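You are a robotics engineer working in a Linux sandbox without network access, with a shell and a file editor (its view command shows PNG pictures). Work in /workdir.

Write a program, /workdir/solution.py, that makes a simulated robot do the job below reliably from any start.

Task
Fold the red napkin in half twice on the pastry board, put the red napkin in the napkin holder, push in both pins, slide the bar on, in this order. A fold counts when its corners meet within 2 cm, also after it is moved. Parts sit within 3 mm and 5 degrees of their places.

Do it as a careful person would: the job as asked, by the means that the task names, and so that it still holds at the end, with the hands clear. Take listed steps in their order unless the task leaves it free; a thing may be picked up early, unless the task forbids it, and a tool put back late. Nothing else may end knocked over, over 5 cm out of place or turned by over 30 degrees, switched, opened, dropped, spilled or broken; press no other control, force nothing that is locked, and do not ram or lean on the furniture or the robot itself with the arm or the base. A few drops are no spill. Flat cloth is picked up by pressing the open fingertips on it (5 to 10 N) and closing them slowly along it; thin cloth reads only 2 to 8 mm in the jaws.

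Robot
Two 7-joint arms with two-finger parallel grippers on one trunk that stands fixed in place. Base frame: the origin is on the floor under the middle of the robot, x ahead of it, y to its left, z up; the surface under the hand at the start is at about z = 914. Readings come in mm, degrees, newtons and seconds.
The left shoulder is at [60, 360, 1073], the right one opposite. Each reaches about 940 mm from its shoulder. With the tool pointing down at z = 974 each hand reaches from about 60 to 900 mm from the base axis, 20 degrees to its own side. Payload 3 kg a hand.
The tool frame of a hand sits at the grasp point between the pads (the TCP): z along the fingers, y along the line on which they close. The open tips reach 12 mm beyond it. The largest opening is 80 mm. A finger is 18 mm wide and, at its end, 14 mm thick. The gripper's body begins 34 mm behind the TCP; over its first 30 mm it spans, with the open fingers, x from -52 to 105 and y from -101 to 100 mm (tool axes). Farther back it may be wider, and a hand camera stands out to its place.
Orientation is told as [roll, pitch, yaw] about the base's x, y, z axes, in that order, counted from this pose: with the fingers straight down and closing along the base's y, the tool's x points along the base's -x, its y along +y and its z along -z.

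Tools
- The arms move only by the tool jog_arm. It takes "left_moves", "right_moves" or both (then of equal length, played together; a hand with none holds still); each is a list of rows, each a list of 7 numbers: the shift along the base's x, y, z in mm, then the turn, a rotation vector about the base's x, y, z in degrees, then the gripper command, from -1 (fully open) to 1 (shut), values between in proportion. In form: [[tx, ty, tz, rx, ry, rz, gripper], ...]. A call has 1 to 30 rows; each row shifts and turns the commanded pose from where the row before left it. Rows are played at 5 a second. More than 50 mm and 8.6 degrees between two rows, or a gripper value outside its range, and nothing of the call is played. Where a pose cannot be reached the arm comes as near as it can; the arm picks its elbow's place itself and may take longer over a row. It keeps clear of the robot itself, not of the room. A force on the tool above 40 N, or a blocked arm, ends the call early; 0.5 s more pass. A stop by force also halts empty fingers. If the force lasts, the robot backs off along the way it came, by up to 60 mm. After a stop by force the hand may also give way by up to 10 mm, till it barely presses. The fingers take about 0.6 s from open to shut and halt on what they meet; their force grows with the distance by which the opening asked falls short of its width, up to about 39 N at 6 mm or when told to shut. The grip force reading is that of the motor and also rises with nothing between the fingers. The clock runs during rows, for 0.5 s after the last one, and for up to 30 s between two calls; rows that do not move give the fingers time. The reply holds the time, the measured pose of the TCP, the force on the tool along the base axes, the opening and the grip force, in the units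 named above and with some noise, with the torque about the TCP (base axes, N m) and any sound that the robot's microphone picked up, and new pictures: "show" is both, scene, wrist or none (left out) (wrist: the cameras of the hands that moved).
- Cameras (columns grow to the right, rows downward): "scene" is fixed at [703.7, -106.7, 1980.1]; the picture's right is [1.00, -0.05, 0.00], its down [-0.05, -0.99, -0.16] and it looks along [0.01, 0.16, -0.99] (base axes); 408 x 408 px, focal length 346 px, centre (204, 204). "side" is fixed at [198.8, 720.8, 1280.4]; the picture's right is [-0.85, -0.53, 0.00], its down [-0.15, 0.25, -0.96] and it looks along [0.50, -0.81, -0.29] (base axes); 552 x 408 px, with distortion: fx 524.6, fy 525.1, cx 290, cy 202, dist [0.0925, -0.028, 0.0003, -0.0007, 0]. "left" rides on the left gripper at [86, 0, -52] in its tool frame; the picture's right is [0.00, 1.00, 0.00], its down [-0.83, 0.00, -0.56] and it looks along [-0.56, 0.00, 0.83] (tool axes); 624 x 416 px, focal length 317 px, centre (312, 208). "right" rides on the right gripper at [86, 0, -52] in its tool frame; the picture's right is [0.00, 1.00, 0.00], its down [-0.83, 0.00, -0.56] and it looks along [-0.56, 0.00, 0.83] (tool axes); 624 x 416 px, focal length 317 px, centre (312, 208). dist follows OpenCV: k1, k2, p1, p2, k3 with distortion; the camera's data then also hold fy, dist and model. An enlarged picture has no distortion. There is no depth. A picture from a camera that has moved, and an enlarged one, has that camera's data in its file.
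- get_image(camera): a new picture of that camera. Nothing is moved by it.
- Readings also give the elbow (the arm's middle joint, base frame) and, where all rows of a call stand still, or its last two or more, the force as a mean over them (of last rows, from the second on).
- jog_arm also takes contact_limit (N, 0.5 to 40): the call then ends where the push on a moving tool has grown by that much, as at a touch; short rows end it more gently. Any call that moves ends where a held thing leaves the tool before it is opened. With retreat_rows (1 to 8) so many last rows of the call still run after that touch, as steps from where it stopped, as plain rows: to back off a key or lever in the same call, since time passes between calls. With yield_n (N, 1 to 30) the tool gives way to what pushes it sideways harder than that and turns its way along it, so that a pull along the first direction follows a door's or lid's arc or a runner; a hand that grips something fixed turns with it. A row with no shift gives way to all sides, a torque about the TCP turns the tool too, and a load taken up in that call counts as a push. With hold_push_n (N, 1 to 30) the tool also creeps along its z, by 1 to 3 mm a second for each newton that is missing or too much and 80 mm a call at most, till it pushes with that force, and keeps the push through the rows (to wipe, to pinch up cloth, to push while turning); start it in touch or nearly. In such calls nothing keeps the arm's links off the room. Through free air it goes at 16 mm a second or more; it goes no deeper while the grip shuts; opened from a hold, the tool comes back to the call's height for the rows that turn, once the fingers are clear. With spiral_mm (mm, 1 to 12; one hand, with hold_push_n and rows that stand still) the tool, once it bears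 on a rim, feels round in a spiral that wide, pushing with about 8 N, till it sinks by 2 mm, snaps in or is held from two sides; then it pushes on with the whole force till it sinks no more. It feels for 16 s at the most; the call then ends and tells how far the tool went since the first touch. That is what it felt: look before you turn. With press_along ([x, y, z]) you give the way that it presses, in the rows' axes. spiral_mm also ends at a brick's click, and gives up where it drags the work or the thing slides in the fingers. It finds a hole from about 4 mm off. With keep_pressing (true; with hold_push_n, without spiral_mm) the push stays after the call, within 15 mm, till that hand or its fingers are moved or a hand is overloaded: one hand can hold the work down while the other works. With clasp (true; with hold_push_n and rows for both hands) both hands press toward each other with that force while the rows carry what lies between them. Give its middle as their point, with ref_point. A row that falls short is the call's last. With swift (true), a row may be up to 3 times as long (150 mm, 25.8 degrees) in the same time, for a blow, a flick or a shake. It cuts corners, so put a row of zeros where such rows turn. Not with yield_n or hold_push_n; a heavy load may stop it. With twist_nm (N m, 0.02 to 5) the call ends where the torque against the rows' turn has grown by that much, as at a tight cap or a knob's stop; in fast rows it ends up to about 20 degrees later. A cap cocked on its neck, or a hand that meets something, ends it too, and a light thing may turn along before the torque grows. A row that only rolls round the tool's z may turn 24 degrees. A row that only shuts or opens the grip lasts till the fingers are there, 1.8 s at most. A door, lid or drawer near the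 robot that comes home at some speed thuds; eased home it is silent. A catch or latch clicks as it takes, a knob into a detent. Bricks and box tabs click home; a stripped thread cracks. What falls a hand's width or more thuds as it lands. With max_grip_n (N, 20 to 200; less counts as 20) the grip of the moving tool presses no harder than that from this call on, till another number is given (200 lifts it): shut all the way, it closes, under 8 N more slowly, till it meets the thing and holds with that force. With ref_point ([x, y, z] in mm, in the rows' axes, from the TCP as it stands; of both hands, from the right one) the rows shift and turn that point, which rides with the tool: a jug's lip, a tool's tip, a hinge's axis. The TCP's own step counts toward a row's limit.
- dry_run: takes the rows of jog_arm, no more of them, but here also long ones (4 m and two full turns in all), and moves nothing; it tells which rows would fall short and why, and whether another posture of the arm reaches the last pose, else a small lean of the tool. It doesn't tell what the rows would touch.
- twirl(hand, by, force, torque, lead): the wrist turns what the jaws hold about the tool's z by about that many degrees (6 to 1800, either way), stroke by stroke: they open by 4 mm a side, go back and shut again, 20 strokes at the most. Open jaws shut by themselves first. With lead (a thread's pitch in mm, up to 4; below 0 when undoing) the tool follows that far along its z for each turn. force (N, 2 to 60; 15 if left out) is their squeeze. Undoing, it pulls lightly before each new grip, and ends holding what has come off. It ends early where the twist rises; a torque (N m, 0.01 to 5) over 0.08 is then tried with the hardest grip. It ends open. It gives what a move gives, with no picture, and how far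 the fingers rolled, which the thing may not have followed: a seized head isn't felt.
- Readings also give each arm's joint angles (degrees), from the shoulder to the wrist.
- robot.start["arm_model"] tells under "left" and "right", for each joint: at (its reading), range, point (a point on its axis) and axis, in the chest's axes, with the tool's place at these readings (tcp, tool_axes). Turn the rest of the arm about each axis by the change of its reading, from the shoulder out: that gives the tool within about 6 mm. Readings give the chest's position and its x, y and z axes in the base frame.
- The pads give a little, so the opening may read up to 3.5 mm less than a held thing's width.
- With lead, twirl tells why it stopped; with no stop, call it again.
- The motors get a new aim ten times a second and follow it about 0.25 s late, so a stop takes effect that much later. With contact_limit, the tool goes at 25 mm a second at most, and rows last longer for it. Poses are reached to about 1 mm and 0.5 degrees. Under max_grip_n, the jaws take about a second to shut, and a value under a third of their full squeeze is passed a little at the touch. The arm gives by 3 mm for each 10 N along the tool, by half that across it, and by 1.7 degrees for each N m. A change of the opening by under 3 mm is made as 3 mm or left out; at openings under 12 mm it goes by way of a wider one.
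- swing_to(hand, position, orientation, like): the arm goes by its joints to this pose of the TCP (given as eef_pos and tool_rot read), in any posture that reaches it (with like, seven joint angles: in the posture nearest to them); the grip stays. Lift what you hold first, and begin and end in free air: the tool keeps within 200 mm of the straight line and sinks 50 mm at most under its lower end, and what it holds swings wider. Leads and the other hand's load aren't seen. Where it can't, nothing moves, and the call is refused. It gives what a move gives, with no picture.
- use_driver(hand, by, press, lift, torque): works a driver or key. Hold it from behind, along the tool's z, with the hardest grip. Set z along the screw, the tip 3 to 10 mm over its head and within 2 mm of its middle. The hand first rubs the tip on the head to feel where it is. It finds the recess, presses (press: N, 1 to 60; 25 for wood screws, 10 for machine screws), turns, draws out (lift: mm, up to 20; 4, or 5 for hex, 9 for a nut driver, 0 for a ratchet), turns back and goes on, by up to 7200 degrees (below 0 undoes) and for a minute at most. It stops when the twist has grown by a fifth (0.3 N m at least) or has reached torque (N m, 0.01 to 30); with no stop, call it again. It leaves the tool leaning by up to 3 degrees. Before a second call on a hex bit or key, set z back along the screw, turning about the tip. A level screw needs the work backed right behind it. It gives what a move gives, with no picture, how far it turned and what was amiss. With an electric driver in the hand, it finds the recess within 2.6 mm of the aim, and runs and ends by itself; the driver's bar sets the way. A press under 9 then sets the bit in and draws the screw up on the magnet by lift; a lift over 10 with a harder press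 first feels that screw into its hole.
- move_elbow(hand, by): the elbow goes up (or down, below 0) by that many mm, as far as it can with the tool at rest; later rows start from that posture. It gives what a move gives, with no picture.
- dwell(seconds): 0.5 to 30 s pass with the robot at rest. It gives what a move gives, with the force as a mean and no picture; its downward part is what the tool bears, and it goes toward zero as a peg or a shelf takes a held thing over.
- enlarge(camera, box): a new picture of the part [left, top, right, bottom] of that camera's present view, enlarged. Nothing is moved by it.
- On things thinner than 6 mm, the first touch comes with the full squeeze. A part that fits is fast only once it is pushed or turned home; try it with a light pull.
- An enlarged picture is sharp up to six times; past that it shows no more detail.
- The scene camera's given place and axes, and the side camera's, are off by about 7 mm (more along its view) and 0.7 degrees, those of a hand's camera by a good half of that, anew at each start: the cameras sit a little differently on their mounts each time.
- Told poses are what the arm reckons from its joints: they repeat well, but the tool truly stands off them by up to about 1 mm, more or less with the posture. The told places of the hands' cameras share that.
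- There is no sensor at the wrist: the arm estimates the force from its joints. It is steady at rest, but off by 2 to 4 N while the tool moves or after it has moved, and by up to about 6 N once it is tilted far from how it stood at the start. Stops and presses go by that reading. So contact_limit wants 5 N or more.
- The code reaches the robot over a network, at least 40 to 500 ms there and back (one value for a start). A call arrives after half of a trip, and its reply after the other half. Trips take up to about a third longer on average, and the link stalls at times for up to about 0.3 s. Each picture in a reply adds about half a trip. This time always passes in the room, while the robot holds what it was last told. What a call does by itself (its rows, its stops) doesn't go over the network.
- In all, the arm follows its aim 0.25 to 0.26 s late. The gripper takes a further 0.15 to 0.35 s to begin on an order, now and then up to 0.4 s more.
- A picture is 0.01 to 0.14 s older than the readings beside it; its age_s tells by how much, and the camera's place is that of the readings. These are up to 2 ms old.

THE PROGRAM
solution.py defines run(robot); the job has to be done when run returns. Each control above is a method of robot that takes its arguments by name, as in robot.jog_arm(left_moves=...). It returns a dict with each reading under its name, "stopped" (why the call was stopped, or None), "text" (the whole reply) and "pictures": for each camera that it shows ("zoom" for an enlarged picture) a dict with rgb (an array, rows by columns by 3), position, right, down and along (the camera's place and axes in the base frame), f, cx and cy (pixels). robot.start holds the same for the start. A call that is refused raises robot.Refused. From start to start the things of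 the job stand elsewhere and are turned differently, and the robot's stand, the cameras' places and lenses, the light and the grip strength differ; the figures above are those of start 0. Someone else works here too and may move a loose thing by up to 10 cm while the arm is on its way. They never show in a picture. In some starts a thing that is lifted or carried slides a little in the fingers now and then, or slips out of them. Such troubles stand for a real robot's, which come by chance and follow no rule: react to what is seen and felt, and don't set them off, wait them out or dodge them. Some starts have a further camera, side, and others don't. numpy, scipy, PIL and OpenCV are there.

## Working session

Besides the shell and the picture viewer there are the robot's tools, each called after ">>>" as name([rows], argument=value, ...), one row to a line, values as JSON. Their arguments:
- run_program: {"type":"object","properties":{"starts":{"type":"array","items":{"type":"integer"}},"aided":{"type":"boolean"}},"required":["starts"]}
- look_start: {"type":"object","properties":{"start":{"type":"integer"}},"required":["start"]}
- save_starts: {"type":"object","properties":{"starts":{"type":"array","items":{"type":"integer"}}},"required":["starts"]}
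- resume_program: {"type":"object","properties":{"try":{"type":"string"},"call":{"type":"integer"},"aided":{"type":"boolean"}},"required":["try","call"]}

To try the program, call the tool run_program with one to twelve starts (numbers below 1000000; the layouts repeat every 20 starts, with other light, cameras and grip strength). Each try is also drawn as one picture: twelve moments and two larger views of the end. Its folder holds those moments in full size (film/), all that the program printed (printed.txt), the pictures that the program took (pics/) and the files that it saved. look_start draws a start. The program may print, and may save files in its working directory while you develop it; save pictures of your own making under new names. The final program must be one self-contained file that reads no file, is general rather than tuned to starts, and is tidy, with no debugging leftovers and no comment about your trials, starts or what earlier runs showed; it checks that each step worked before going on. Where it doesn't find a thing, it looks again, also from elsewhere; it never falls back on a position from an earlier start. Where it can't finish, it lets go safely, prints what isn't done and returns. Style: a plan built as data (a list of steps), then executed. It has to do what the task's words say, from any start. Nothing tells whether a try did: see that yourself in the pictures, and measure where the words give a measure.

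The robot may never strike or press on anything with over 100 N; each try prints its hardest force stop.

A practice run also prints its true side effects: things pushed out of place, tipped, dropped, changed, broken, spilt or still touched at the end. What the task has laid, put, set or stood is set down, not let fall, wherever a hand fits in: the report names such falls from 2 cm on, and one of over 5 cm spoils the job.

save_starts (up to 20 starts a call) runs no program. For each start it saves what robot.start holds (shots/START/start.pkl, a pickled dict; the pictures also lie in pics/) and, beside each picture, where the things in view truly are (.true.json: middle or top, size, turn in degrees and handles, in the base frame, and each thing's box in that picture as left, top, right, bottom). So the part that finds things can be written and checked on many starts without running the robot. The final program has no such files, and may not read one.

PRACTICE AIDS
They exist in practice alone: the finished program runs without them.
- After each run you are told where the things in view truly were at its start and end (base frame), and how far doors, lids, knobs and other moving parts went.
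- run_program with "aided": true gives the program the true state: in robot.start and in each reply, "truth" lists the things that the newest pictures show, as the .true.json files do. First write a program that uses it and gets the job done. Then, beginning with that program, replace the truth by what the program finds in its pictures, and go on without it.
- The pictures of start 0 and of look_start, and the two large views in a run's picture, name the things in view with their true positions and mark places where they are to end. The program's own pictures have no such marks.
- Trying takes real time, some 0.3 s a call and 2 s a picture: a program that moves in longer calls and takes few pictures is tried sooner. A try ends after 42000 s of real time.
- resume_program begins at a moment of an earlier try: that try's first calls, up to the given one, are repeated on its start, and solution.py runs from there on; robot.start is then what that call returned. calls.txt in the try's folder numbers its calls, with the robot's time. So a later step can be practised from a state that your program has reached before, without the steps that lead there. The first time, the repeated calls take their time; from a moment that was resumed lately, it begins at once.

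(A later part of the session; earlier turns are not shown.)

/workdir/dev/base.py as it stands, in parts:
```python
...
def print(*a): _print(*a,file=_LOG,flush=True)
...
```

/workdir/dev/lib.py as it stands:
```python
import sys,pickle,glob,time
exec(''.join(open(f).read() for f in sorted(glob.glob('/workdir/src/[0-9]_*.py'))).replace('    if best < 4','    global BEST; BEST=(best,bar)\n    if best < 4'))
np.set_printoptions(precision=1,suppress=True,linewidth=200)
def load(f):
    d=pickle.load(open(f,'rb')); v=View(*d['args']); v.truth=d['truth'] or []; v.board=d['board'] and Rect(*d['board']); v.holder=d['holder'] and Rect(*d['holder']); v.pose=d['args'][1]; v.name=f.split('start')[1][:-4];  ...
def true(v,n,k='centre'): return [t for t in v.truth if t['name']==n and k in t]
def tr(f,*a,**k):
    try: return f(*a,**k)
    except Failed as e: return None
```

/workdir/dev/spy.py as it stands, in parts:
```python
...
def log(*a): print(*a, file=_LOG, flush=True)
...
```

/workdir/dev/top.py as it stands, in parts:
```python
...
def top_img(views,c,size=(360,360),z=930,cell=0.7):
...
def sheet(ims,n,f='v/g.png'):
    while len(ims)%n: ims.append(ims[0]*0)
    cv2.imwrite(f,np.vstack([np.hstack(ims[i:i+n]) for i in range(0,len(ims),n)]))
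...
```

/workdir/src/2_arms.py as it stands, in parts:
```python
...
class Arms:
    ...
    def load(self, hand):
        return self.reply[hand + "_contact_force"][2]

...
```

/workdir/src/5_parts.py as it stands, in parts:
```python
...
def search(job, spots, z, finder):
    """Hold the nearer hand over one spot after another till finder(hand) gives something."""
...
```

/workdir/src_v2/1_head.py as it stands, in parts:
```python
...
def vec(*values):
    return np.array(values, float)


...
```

```bash
cd /workdir; grep -E "^  #|^RES|END" runs/017_start36/log.txt | cut -c1-150 | sed -n '2,12p;$p'; cat >> dev/top.py <<'E'
def surveys(d,size=(340,340),cell=0.8,pat=('survey','measures','lies_')):
    fs=[f for f in sorted(glob.glob(d+'/v*.pkl')) if any(p in f for p in pat)]; ims=[]
    for a,b in zip(fs[::2],fs[1::2]):
        vs=[load(a),load(b)]; ims.append(top_img(vs,true(vs[0],'red napkin')[0]['centre'],size,cell=cell))
    return ims
E
python3 - <<'E'
exec(open('dev/top.py').read())
sheet(surveys('runs/017_start36'),3)
E
```

```text
  #4 t=59.3/5 | l 711.5,99.4,978 r2,0,-34 F-1.4,-0.8,-1.2 g12.8 | r 749.8,-96.6,978.2 r-2,0,56 F0.7,0.5,-0.6 g13.0  
  #5 t=60.3/4 | l 711.2,98.9,945.6 r2,0,-34 F-0.4,1.4,-1.1 g12.8 | r 749.6,-96.2,945.2 r-2,0,56 F0.2,1.7,0.4 g13.0  
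  #6 t=61.6/7 | l 711.6,99.1,939.9 r2,0,-34 F-0.4,0.2,2.8 g12.8 | r 750.2,-96,940.2 r-2,0,56 F-1.2,1.3,5.6 g13.0  
  #7 t=62.5/7 | l 711.7,99,939.8 r2,0,-34 F-1.1,0.6,4.8 g12.8 | r 750.3,-96,940.1 r-2,0,56 F-1.4,0.9,7.3 g13.1  
  #8 t=65.5/27 | l 730.6,124.6,940.6 r1,-0,-34 F-2.5,-3.1,8.9 g80.0 | r 777.1,-114.5,941.1 r-2,-0,56 F-0.5,1.7,7.3 g79.8  
  #9 t=66.5/6 | l 730,126.9,974.9 r2,0,-34 F-0.2,-0.7,0 g79.7 | r 777.2,-116,975.4 r-2,0,56 F1.2,0,-1.5 g79.5  
RES smooth_corners 03 -2,-6,1 12 -11,-2,8
  #11 t=68.8/4 | l 699.2,130,1130.4 r0,0,-90 F-0.8,0.8,-0.6 g79.7 | r 699.8,-130.3,1130.3 r0,0,90 F2.3,1.1,-0.5 g79.5  
  #14 t=72.2/5 | l 708.3,-3.1,987.8 r-0,-8,-83 F-1.2,-0.6,-1.2 g79.7 | r 600.3,-329.7,1089.8 r0,0,90 F2,0.4,-0.1 g79.5  
  #15 t=73.9/4 | l 707.4,-4,946.4 r-0,-8,-83 F-1.2,0.7,-0.8 g79.7  
  #16 t=75.1/5 | l 707.6,-4.4,940.8 r0,-8,-83 F-1,-0.4,5.3 g79.7  
END real 149
```

View /workdir/v/g.png

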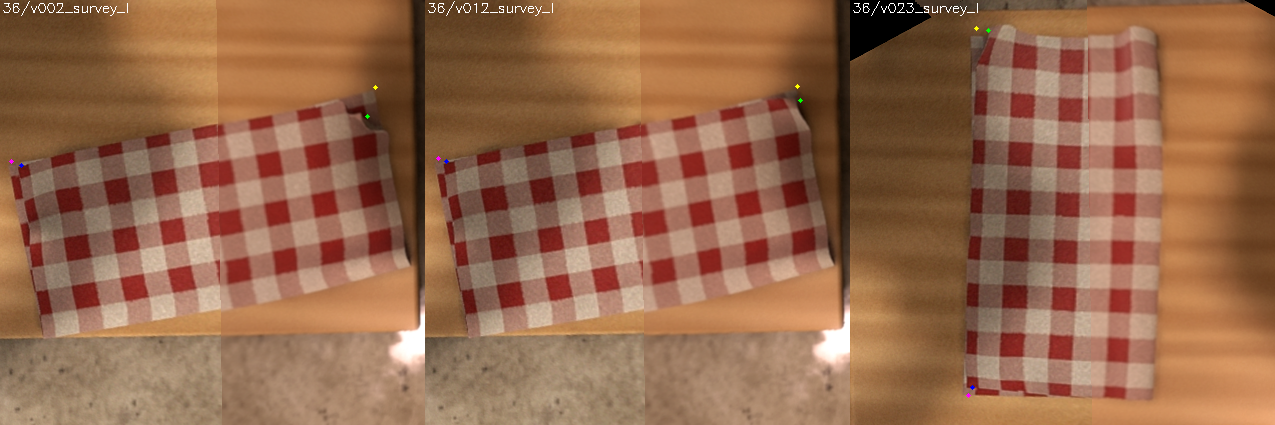

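```bash
cd /workdir && for s in 27 32; do grep -B3 -A2 ">> stopped in row 1 " runs/016_start$s/log.txt | grep "#" | cut -c1-140; done; python3 - <<'E'
import re,glob,numpy as np
for d in sorted(glob.glob('runs/016*')):
    t=open(d+'/log.txt').read(); o=[]
    for act,pairs in (('fold_once',((0,2),(1,3))),('fold_again',((0,1),(2,3)))):
        m=re.search(r'ACT '+act+r'\n(.*?)RES '+act,t,re.S)
        if not m: continue
        C=[np.array(eval(l.split('napkin_corner')[1])) if '=' in l else None for l in m.group(1).splitlines() if 'napkin_corner' in l]
        for a,b in pairs:
            if b<len(C): o.append('none' if C[b] is None else ','.join(f'{x:.0f}' for x in (C[b]-C[a])[:2]))
    print(d[-2:],o)
exec(open('dev/lib.py').read())
for b in [(809,14),(807,-32),(792,6),(807,-38),(817,-31),(820,0)]:
    print(b,[[tr(least_lean,h,(vec(b[0]+3+d,b[1],976),0,0)) for h in HANDS] for d in (5,18)])
E
```

```text
  #36 t=44.0/14 | l 649.3,118.7,938.2 r1,0,-138 F1.9,5.8,7.8 g44.2 | r 638.1,-151.6,939.1 r-1,0,133 F0.9,-7.7,9 g43.8  
  #37 t=46.2/20 | l 647.7,113.9,939.1 r2,0,-138 F-1.6,-4.3,0.4 g1.8 | r 637.2,-146.5,939.8 r-2,-0,133 F-0.9,3.1,-1.3 g1.9  stopped in row 1 
  #38 t=47.4/11 | l 648.7,113.8,956.3 r1,-0,-138 F-0.4,-3,0.6 g1.8 | r 637.8,-146.3,957.9 r-2,-0,133 F-1.6,4.7,-0.3 g1.9  
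  #39 t=49.7/21 | l 527.9,122.1,994 r1,0,-138 F-1,-3.8,0.4 g1.8 | r 513,-138,994.6 r-2,-0,133 F-0.2,3.5,-1.1 g1.9  
  #42 t=43.7/12 | l 640.9,148.4,939.1 r1,0,-133 F0.7,4.5,7.7 g44.0 | r 650.5,-116.2,939.5 r-1,0,137 F1.1,-2.2,9.1 g43.7  
  #43 t=45.7/20 | l 640.7,144.5,940 r1,0,-133 F0.6,-1.9,-0.2 g1.6 | r 649.4,-113,940 r-2,0,137 F0.5,3.7,2.6 g1.9  stopped in row 1 (left han
  #44 t=46.7/10 | l 641.2,145.1,957.6 r1,0,-133 F-0.2,-2.7,-2.3 g1.6 | r 649.8,-113.2,957.4 r-2,0,137 F1,4.8,1.2 g1.9  
  #45 t=48.9/20 | l 516.3,137.1,994.1 r1,0,-133 F0.5,-3.1,-2 g1.6 | r 527.3,-120.7,994.7 r-2,0,137 F-0.1,4.4,0.7 g1.9  
20 ['2,3', '-6,-8', '-4,4', '-3,-18']
24 ['0,1', '0,-5', '-1,0', 'none']
27 ['0,1', '9,-16']
29 ['2,3', '0,-6', '-1,1', '-1,0']
30 ['1,1', '-6,-7', '-2,2', '-7,3']
32 ['2,2', '-3,-6', '-5,1', '-3,1']
33 ['1,1', '-8,-5', '0,-0']
34 ['1,0', '-1,-7', '-1,1']
35 ['1,2', '-1,-10', '-1,1']
36 ['2,4', '1,-7']
38 ['1,1', '-5,-7']
39 ['2,3', '-3,-9', '-5,2', 'none']
(809, 14) [[16, 20], [19, 24]]
(807, -32) [[22, 13], [27, 16]]
(792, 6) [[12, 14], [16, 17]]
(807, -38) [[23, 12], [28, 15]]
(817, -31) [[25, 16], [30, 19]]
(820, 0) [[21, 21], [25, 25]]
```

```bash
cd /workdir && ls && wc -l src/* && cat src/1_head.py src/2_arms.py
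```

```text
build.py
dev
grid.py
pics
runs
shots
solution.py
src
src_v2
start0
truth.py
v
  147 src/1_head.py
  116 src/2_arms.py
  394 src/3_vision.py
  319 src/4_cloth.py
  287 src/5_parts.py
   76 src/6_plan.py
 1339 total
"""Fold the napkin twice, lay it in its holder, push in the pins, slide the bar on.

Everything is found with the two hand cameras, which are first calibrated on the counter.
Neither arm reaches both the parts and the holder, so the left hand sets each part down on
the cleared board and the right hand takes it from there.
Units are mm, degrees and newtons, in the base frame.
"""
import itertools
import math
from contextlib import suppress
from functools import partial
from typing import Callable, NamedTuple, Optional

import cv2
import numpy as np
from scipy.optimize import least_squares, minimize
from scipy.spatial.transform import Rotation

LEFT, RIGHT = HANDS = ("left", "right")
SIDE = {LEFT: 1, RIGHT: -1}
OTHER = {LEFT: RIGHT, RIGHT: LEFT}
X, Y, Z = np.eye(3)

# The robot.
DOWN = np.diag([-1.0, 1.0, -1.0])
SHOULDER = {h: np.array([60.0, 360.0 * SIDE[h], 1073.0]) for h in HANDS}
FLANGE, WRIST_OFFSET, WRIST_REACH = 207, 88, 703
TIP = 12                # from the TCP to the fingertips
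FINGER = (18, 14)       # width and thickness of a fingertip
STIFFNESS = 2.3         # N for each mm that a hand is told to go into a surface
EMPTY_GAP = 0.9         # shut jaws that read less hold nothing

# The things.
COUNTER = 914
NAPKIN = 298
BOARD_SIZE, BOARD_TOP = 350, COUNTER + 12
HOLDER_FLOOR, HOLDER_TOP, HOLDER_INSIDE = COUNTER + 8, COUNTER + 26, 210
BLOCK_TOP, BLOCK_DEPTH = COUNTER + 20, 16
PIN_LENGTH, PIN_RADIUS, PIN_SPACING, SOCKET_DEPTH = 56, 4, 232, 18
BAR_LENGTH, BAR_WIDTH, BAR_HEIGHT = 254, 22, 18


class Failed(Exception):
    """A step did not work."""


# ---------------------------------------------------------------- geometry

def vec(*values):
    return np.array(values, float)


def norm(v):
    return float(np.linalg.norm(v))


def unit(v):
    return v / norm(v)


def at(p, z):
    return vec(p[0], p[1], z)


def heading(v):
    return math.degrees(math.atan2(v[1], v[0]))


def toward(angle):
    return vec(math.cos(math.radians(angle)), math.sin(math.radians(angle)), 0)


def wrap(angle, period):
    return (angle + period / 2) % period - period / 2


def turn(rotvec):
    return Rotation.from_rotvec(rotvec, degrees=True).as_matrix()


def turn_between(a, b):
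    return Rotation.from_matrix(b @ a.T).as_rotvec(degrees=True)


def tool(yaw, lean=0.0, azimuth=None):
    """Axes of a hand that points down, yawed, with its fingers then leant toward an azimuth."""
    azimuth = yaw if azimuth is None else azimuth
    return turn(lean * toward(azimuth - 90)) @ turn(yaw * Z) @ DOWN


def in_reach(hand, p, axes):
    z = axes[:, 2]
    d = p - FLANGE * z - SHOULDER[hand]
    return math.hypot(d @ z, norm(d - (d @ z) * z) - WRIST_OFFSET) < WRIST_REACH


def least_lean(hand, *stops):
    """The smallest lean with which a hand reaches every (point, yaw, azimuth)."""
    for lean in range(41):
        if all(in_reach(hand, p, tool(yaw, lean, azimuth)) for p, yaw, azimuth in stops):
            return lean
    raise Failed(f"the {hand} hand does not reach that far")


def tip_drop(axes, gap):
    """How far the lowest corner of the fingertips lies below the TCP."""
    return float(np.abs(axes[2]) @ [FINGER[0] / 2, gap / 2 + FINGER[1], TIP])


class Rect(NamedTuple):
    """A level rectangle: u runs along its length and w across it, to the left of u."""
    centre: np.ndarray
    yaw: float
    length: float = 0.0
    width: float = 0.0

    @property
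    def u(self):
        return toward(self.yaw)

    @property
    def w(self):
        return toward(self.yaw + 90)

    def point(self, along, across=0.0, up=0.0):
        return self.centre + self.u * along + self.w * across + Z * up

    def corner(self, end, side):
        return self.point(end * self.length / 2, side * self.width / 2)

    def corners(self):
        return np.array([self.corner(end, side) for end in (-1, 1) for side in (-1, 1)])

    def margin(self, p):
        """How far points lie inside the nearest edge."""
        d = p - self.centre
        return np.minimum(self.length / 2 - np.abs(d @ self.u), self.width / 2 - np.abs(d @ self.w))


def bounding_rect(points, yaw=0.0):
    """The smallest rectangle round the points, with u within 45 degrees of yaw."""
    yaw += wrap(cv2.minAreaRect(points[:, :2].astype(np.float32))[2] - yaw, 90)
    axes = turn(yaw * Z)
    low, high = (points @ axes).min(0), (points @ axes).max(0)
    return Rect(axes @ (low + high) / 2, yaw, *(high - low)[:2])


# ---------------------------------------------------------------- motion

class Arms:
    """Moves the hands to absolute poses, keeping track of what they were last told."""

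    def __init__(self, robot):
        self.robot = robot
        self.reply = robot.start
        self.aim = {h: self.pose(h) for h in HANDS}
        self.opening = dict.fromkeys(HANDS, 80)

    def pos(self, hand):
        return vec(*self.reply[hand + "_eef_pos"])

    def pose(self, hand):
        angles = self.reply[hand + "_tool_rot"]
        return self.pos(hand), Rotation.from_euler("xyz", angles, degrees=True).as_matrix() @ DOWN

    def gap(self, hand):
        return self.reply[hand + "_finger_gap"]

    def load(self, hand):
        return self.reply[hand + "_contact_force"][2]

    def holds(self, hand):
        return self.opening[hand] == 0 and self.gap(hand) > EMPTY_GAP

    def play(self, paths, open_to=None, **options):
        """Play equally long lists of poses. Tells whether the hands got to their end.

        With open_to, the jaws open evenly on the way.
        """
        count = len(next(iter(paths.values())))
        grips = {h: 1 - np.linspace(self.opening[h], open_to or self.opening[h], count + 1)[1:] / 40
                 for h in paths}
        self.opening.update({h: open_to or self.opening[h] for h in paths})
        for first in range(0, count, 30):
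            moves = {}
            for hand, path in paths.items():
                poses = [self.aim[hand]] + path[first:first + 30]
                moves[hand + "_moves"] = [
                    np.r_[q - p, turn_between(a, b), grip].tolist()
                    for (p, a), (q, b), grip in zip(poses, poses[1:], grips[hand][first:])]
                self.aim[hand] = poses[-1]
            self.reply = self.robot.jog_arm(**moves, **options)
            astray = any(norm(self.aim[h][0] - self.pos(h)) > 14 for h in paths)
            if self.reply["stopped"] or "out of reach" in self.reply["text"] or astray:
                self.aim.update({h: self.pose(h) for h in paths})
                return False
        return True

    def attempt(self, goals, step=40.0, turn_step=8.2, **options):
        """Take each hand through (waypoints..., end axes or None) in straight lines."""
        routes = {h: [self.aim[h][0], *goal[:-1]] for h, goal in goals.items()}
        turns = {h: np.zeros(3) if goal[-1] is None else turn_between(self.aim[h][1], goal[-1])
                 for h, goal in goals.items()}
        legs = np.max([np.linalg.norm(np.diff(r, axis=0), axis=1) for r in routes.values()], 0)
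        legs += 1e-3
        rows = max(legs.sum() / step, max(norm(t) for t in turns.values()) / turn_step)
        counts = np.ceil(rows * legs / legs.sum()).astype(int)
        paths = {}
        for hand, route in routes.items():
            points = [a + (b - a) * k / n for a, b, n in zip(route, route[1:], counts)
                      for k in range(1, n + 1)]
            paths[hand] = [(p, turn(turns[hand] * k / len(points)) @ self.aim[hand][1])
                           for k, p in enumerate(points, 1)]
        return self.play(paths, **options)

    def move(self, goals, step=40.0, **options):
        if not self.attempt(goals, step, **options):
            raise Failed(self.reply["stopped"] or "a hand fell short of its goal")

    def settle(self, hands):
        """In free air, take out what is left between the aim and the measured pose."""
        for _ in range(3):
            paths = {h: [self.aim[h]] for h in hands
                     if norm((self.aim[h][0] - self.pos(h)) * vec(1, 1, 0.5)) > 0.7
                     or norm(turn_between(self.aim[h][1], self.pose(h)[1])) > 0.35}
            if not paths:
                return
            self.aim.update({h: self.pose(h) for h in paths})
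            self.play(paths)

    def shift(self, offsets, step=40.0):
        self.move({h: (self.aim[h][0] + d, None) for h, d in offsets.items()}, step)

    def jaws(self, hands, opening, rows=1):
        self.opening.update(dict.fromkeys(hands, opening))
        self.play({h: [self.aim[h]] * rows for h in hands})

    def press(self, forces, surface, spots=None):
        """Lower the fingertips on a surface till each hand pushes with its force.

        Gives for each hand the commanded height at which it would just touch.
        """
        spots = spots or {h: self.aim[h][0] for h in forces}
        level = {h: surface + tip_drop(self.aim[h][1], self.opening[h]) for h in forces}
        self.move({h: (at(spots[h], level[h] + 22), at(spots[h], level[h] + 5), None)
                   for h in forces}, step=25)
        free = {h: self.load(h) for h in forces}
        down = {h: 5 + forces[h] / STIFFNESS for h in forces}
        for _ in range(6):
            self.shift({h: -Z * d for h, d in down.items()}, step=4)
            push = {h: self.load(h) - free[h] for h in forces}
            down = {h: float(np.clip((forces[h] - push[h]) / STIFFNESS, -2.5, 2.5))
                    for h in forces if not -1.5 < push[h] - forces[h] < 2}
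            if not down:
                return {h: self.aim[h][0][2] + push[h] / STIFFNESS for h in forces}
        raise Failed("the fingertips do not settle on the surface")

    def feel_in(self, hand):
        """Feel round in a small spiral till the held part drops into place."""
        self.play({hand: [self.aim[hand]] * 2}, hold_push_n=12, spiral_mm=4)
        self.aim[hand] = self.pose(hand)
```

```bash
cd /workdir && cat src/4_cloth.py
```

```text
# ---------------------------------------------------------------- the job

class Job:
    """The robot, and what it has found out so far."""

    def __init__(self, robot):
        self.robot = robot
        self.arms = Arms(robot)
        self.mount = {h: np.zeros(6) for h in HANDS}
        self.stone = {}
        self.board = self.holder = self.napkin = None
        self.surveyed = None    # the arms' reply at the last survey
        self.attempt = 0        # how often the present step has been tried before
        self.stray = None       # where a part was last known to be after it got away

    def view(self, hand):
        picture = self.robot.get_image(camera=hand)["pictures"][hand]
        if hand not in self.stone:
            self.stone[hand] = stone_tone(picture["rgb"])
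        return View(picture, self.arms.pose(hand), self.arms.gap(hand), self.mount[hand],
                    self.stone[hand])


def mirrored(hand, x, y, z, yaw, lean=0.0, azimuth=0.0):
    """A pose given for the left hand, as either hand takes it on its own side."""
    side = SIDE[hand]
    return vec(x, y * side, z), tool(yaw * side, lean, azimuth * side)


def aside(hand):
    return mirrored(hand, 600, 330, 1090, -90)


def reaching(hand, p, yaw, azimuth=None):
    """The most upright axes with that yaw in which a hand reaches a point."""
    azimuth = heading(p - SHOULDER[hand]) if azimuth is None else azimuth
    return tool(yaw, least_lean(hand, (p, yaw, azimuth)), azimuth)


def calibrate(job):
    views = {h: [] for h in HANDS}
    for pose in [(560, 230, 1150, 0), (660, 190, 1030, -60, 20, 120), (700, 210, 1060, -70),
                 (660, 190, 1020, -150)]:
        job.arms.move({h: mirrored(h, *pose) for h in HANDS})
        for hand in HANDS:
            views[hand].append(job.view(hand))
    job.mount = {h: fit_mount(views[h]) for h in HANDS}


# ---------------------------------------------------------------- the napkin

CLOTH_TCP = BOARD_TOP + TIP
CARRY_BITE = 40
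COMB_ROLL = 2


class Fold(NamedTuple):
    arc: list       # legs with a look after each, through (distance short of the far edge, height)
    yaw: float      # of the hands at the end
    lean: float
    allowance: dict     # how far each hand aims past its corner (on, leftward): cloth draws back


FIRST_FOLD = Fold([[(175, 108), (145, 108)], [(118, 96), (72, 48)], [(30, 8)]], 45, 0,
                  {LEFT: (1, 0), RIGHT: (11, 0)})
SECOND_FOLD = Fold([[(175, 110), (145, 110)], [(128, 103), (75, 52)], [(35, 14)]], 65, 20,
                   {LEFT: (3, 7), RIGHT: (3, 7)})


def look_at_board(job):
    for x, y, z in [(700, 130, 1130), (740, 170, 1230), (640, 230, 1230)]:
        job.arms.opening.update(dict.fromkeys(HANDS, 80))
        job.arms.move({h: mirrored(h, x, y, z, -90) for h in HANDS})
        views = [job.view(h) for h in HANDS]
        with suppress(Failed):
            job.board = find_board(views)
            return views
    raise Failed("the pastry board is not in view")


def survey(job):
    """The napkin as it lies on the board; it is looked at anew once the arms have moved."""
    if job.surveyed is not job.arms.reply:
        views = look_at_board(job)
        job.napkin = napkin_rect(napkin_outline(views, job.board), job.board.yaw)
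        job.surveyed = job.arms.reply
    return job.napkin


def measures(job, length, width):
    """Whether the napkin's outline has these shares of its full size."""
    napkin = survey(job)
    return all(-28 < size - share * NAPKIN < 14
               for size, share in ((napkin.length, length), (napkin.width, width)))


def lies_square(job):
    napkin, board = survey(job), job.board
    return (abs(napkin.yaw - board.yaw) < 7 and board.margin(napkin.corners()).min() > -20
            and all(board.margin(napkin.corner(-1, side)) > 14 for side in (-1, 1)))


def lies_lengthwise(job):
    return measures(job, 1, 0.5) and lies_square(job)


def square_up(job):
    """Slide the open napkin wholly on to the board, in line with its edges."""
    arms, board, napkin = job.arms, job.board, job.napkin
    edge = napkin.point(-napkin.length / 2)
    along = max((edge - board.centre) @ board.u, 25 - BOARD_SIZE / 2)
    starts = {h: edge + napkin.u * 190 + napkin.w * 118 * SIDE[h] for h in HANDS}
    ends = {h: board.point(along + 190, 118 * SIDE[h], 2) for h in HANDS}
    arms.opening.update(dict.fromkeys(HANDS, 14))
    farthest = {h: max(starts[h], ends[h], key=lambda p: norm(p - SHOULDER[h])) for h in HANDS}
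    arms.move({h: (starts[h] + 70 * Z, reaching(h, farthest[h] + 70 * Z, -45 * SIDE[h],
                                                -45 * SIDE[h])) for h in HANDS})
    arms.press(dict.fromkeys(HANDS, 4), BOARD_TOP + 1)
    arms.shift({h: ends[h] - starts[h] for h in HANDS}, step=8)
    arms.shift(dict.fromkeys(HANDS, 50 * Z))


def corner_below(job, hand, guess, end):
    """A hand's close look at the napkin's corner on its side, at the near (-1) or far end."""
    outline = napkin_outline([job.view(hand)], job.board)
    return napkin_corner(outline, guess, job.napkin.u * end, job.napkin.w * SIDE[hand])


def pinch_corners(job, guesses, bite, roll, slack):
    """Pinch so much of near corners' diagonals: one fingertip on the cloth, one on the board.

    The roll makes up for the cloth's thickness. Gives the corners' places before the pinch.
    """
    arms, napkin = job.arms, job.napkin
    inward = {h: unit(napkin.u - napkin.w * SIDE[h]) for h in guesses}
    inset = {h: (bite - 8) / 2 * inward[h] for h in guesses}
    arms.opening.update(dict.fromkeys(guesses, bite + 8))
    arms.move({h: (at(p + inset[h], CLOTH_TCP + 55),
                   tool(napkin.yaw - 135 * SIDE[h], roll, heading(inward[h])))
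               for h, p in guesses.items()})
    arms.settle(guesses)
    corners = {h: corner_below(job, h, p, -1) for h, p in guesses.items()}
    arms.press(dict.fromkeys(guesses, 7), BOARD_TOP, {h: corners[h] + inset[h] for h in guesses})
    for hand, corner in corners.items():
        with suppress(Failed):
            corner_below(job, hand, corner, -1)
    if slack:
        arms.shift({h: -napkin.w * SIDE[h] * slack for h in guesses}, step=3)
    arms.jaws(guesses, 0, rows=2)
    arms.shift(dict.fromkeys(guesses, 18 * Z), step=10)
    check_held(job, guesses)
    return corners


def check_held(job, hands):
    for hand in hands:
        if not job.arms.holds(hand):
            raise Failed(f"the {hand} hand holds nothing")


def lay_over(job, fold):
    """Draw the held corners back till the far edge is in reach, then lay them on that edge."""
    arms, board, width = job.arms, job.board, job.napkin.width
    half = norm((arms.pos(LEFT) - arms.pos(RIGHT))[:2]) / 2 - 0.5
    far = Rect(at(board.point(max(-5, 750 - board.centre[0])), CLOTH_TCP), board.yaw)
    job.napkin = job.napkin._replace(yaw=board.yaw)
    arms.move({h: (far.point(-258, half * SIDE[h], 57), None) for h in HANDS}, step=18)
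    begin = {h: arms.aim[h][1] for h in HANDS}
    for leg, share in zip(fold.arc, (0.6, 0.88, 1.0)):
        goals = {}
        for hand in HANDS:
            end_yaw = far.yaw - fold.yaw * SIDE[hand]
            last = far.point(-25, half * SIDE[hand], 50)
            axes = tool(end_yaw, max(fold.lean, least_lean(hand, (last, end_yaw, end_yaw))))
            on, over = share * vec(*fold.allowance[hand]) + (0, half * SIDE[hand])
            goals[hand] = (*[far.point(on - short, over, up) for short, up in leg],
                           turn(share * turn_between(begin[hand], axes)) @ begin[hand])
        arms.move(goals, step=16 if share < 1 else 12)
        check_held(job, HANDS)
        if share < 1:
            with suppress(Failed):
                left, right = [corner_below(job, h, far.point(0, width / 2 * SIDE[h]), 1)
                               for h in HANDS]
                skew = wrap(heading(left - right) - 90 - board.yaw, 360) * width / NAPKIN
                far = Rect(at((left + right) / 2, CLOTH_TCP), board.yaw + skew)
    arms.jaws(HANDS, 50)
    arms.shift({h: 50 * Z + 8 * far.u + 10 * far.w * SIDE[h] for h in HANDS}, step=20)
    job.napkin = Rect(at(far.point(-NAPKIN / 4), BOARD_TOP + 2), far.yaw, NAPKIN / 2, width)


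def fold_once(job):
    if not measures(job, 1, 1):
        raise Failed("the napkin does not lie open")
    pinch_corners(job, {h: job.napkin.corner(-1, SIDE[h]) for h in HANDS}, 36, roll=1.2, slack=7)
    lay_over(job, FIRST_FOLD)


def pinch_both_layers(job):
    """Pinch the two loose corners, and peel them back to see that neither stays on the board."""
    arms, napkin = job.arms, job.napkin
    bite = 42 + 6 * job.attempt
    corner = pinch_corners(job, {LEFT: napkin.corner(-1, 1)}, bite, roll=2, slack=0)[LEFT]
    spot, inward = arms.aim[LEFT][0], unit(napkin.u - napkin.w)
    arms.move({LEFT: (at(spot + 45 * inward, CLOTH_TCP + 45), None)}, step=14)
    under = Map([job.view(LEFT)], Rect(corner + 22 * inward, heading(inward), 24, 30))
    arms.move({LEFT: (spot, None)}, step=14)
    if not bare(under):
        raise Failed("the lower layer stays behind")


def bare(under):
    return yellowish(under).mean() > 0.7


def fold_again(job):
    """The corners are so close that the hands pinch in turn and then lean apart."""
    if not measures(job, 1, 0.5):
        raise Failed("the napkin does not lie folded in half")
    arms, napkin = job.arms, job.napkin
    arms.move({h: (at(napkin.corner(-1, SIDE[h]) + napkin.w * out, CLOTH_TCP + 75),
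                   tool(napkin.yaw - 130 * SIDE[h])) for h, out in ((LEFT, 0), (RIGHT, -140))})
    pinch_both_layers(job)
    arms.move({LEFT: (arms.aim[LEFT][0] - 8 * napkin.w, tool(napkin.yaw - 100, 20))}, step=10)
    pinch_corners(job, {RIGHT: napkin.corner(-1, -1)}, 40, roll=1.6, slack=7)
    arms.move({RIGHT: (arms.aim[RIGHT][0] + 2 * napkin.w, tool(napkin.yaw + 100, 20))}, step=10)
    lay_over(job, SECOND_FOLD)


def comb(job, hands, layers):
    """Flatten far corners: one fingertip holds the cloth while the other slides out over it."""
    arms, napkin, begin = job.arms, job.napkin, 13
    out = {h: toward(napkin.yaw + 45 * SIDE[h]) for h in hands}
    goals = {h: aside(h) for h in HANDS}
    for hand in hands:
        spot = napkin.corner(1, SIDE[hand]) - 70 * out[hand] + 50 * Z
        yaw = napkin.yaw - 45 * SIDE[hand]
        roll = turn(COMB_ROLL * np.cross(out[hand], Z))
        goals[hand] = spot, roll @ reaching(hand, spot + 36 * out[hand], yaw, yaw)
        arms.opening[hand] = begin
    arms.move(goals)
    arms.press(dict.fromkeys(hands, 7), BOARD_TOP + layers)
    arms.move({h: (arms.aim[h][0] + (80 - begin) / 2 * out[h], None) for h in hands}, 3, open_to=80)
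    arms.shift(dict.fromkeys(hands, 40 * Z))


def smooth_corners(job):
    comb(job, HANDS, 1)


def smooth_top(job):
    for hand in HANDS:
        comb(job, [hand], 3)


def slide_napkin(job, hand, centre, by, surface, end_yaw):
    """Press on the napkin's middle with open fingers, then shift and turn it as one piece."""
    arms = job.arms
    lean = least_lean(hand, (centre + 50 * Z, end_yaw, end_yaw))
    arms.opening[hand] = 80
    arms.move({hand: (at(job.napkin.centre, surface + 60), tool(end_yaw - by, lean)),
               OTHER[hand]: aside(OTHER[hand])})
    arms.press({hand: 8}, surface)
    goal = at(centre, arms.aim[hand][0][2])
    for yaw in (end_yaw - 0.45 * by, end_yaw):
        arms.move({hand: (goal, tool(yaw, lean))}, step=10, turn_step=6.5)
    arms.shift({hand: 50 * Z})


def turn_strip(job):
    """Turn the halved napkin a quarter turn, so that the second fold goes like the first."""
    napkin, board = job.napkin, job.board
    by = board.yaw - napkin.yaw + (93 if napkin.width > napkin.length else 0)
    slide_napkin(job, LEFT, board.point(5), by, BOARD_TOP + 2, board.yaw)


def look_for_holder(job):
    """Find the holder with the right hand's camera. Gives the view that showed it."""
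    middle = job.holder.centre if job.holder else vec(690, -325, 0)
    for x, y, z in [(0, -45, 1095), (0, -120, 1190), (-40, 20, 1190)]:
        job.arms.opening[RIGHT] = 80
        job.arms.move({RIGHT: (at(middle + vec(x, y, 0), z), tool(90)), LEFT: aside(LEFT)})
        view = job.view(RIGHT)
        with suppress(Failed):
            job.holder = find_holder([view])
            return view
    raise Failed("the napkin holder is not in view")


def carry_napkin(job):
    """Pinch the side that faces the holder and draw the square in, low, so that it stays flat."""
    arms, napkin, holder = job.arms, job.napkin, job.holder
    opening, inset = CARRY_BITE + 8, (CARRY_BITE - 8) / 2
    spot = napkin.point(0, inset - napkin.width / 2)
    arms.opening[RIGHT] = opening
    arms.move({RIGHT: (at(spot, CLOTH_TCP + 60), tool(napkin.yaw, 2.5, napkin.yaw + 90))})
    arms.press({RIGHT: 8}, BOARD_TOP)
    arms.jaws([RIGHT], 0, rows=2)
    arms.move({RIGHT: (arms.aim[RIGHT][0] + 42 * Z - 10 * napkin.w, None)}, step=12)
    check_held(job, [RIGHT])
    end = holder.point(0, inset + opening / 2 - napkin.width / 2)
    arms.move({RIGHT: (at(end + 110 * holder.w, CLOTH_TCP + 40),
                       at(end, HOLDER_FLOOR + TIP + 5), tool(holder.yaw))}, step=16)
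    check_held(job, [RIGHT])
    arms.jaws([RIGHT], 70)
    arms.shift({RIGHT: 50 * Z}, step=20)


def centred_in_holder(job):
    view = look_for_holder(job)
    holder = job.holder
    napkin = job.napkin = find_checks([view], holder.point(0, 0, 8), holder.yaw)
    return norm((napkin.centre - holder.centre)[:2]) < 7 and abs(napkin.yaw - holder.yaw) < 5


def centre_napkin(job):
    by = job.holder.yaw - job.napkin.yaw
    slide_napkin(job, RIGHT, job.holder.centre, by, HOLDER_FLOOR + 4, 90)
```

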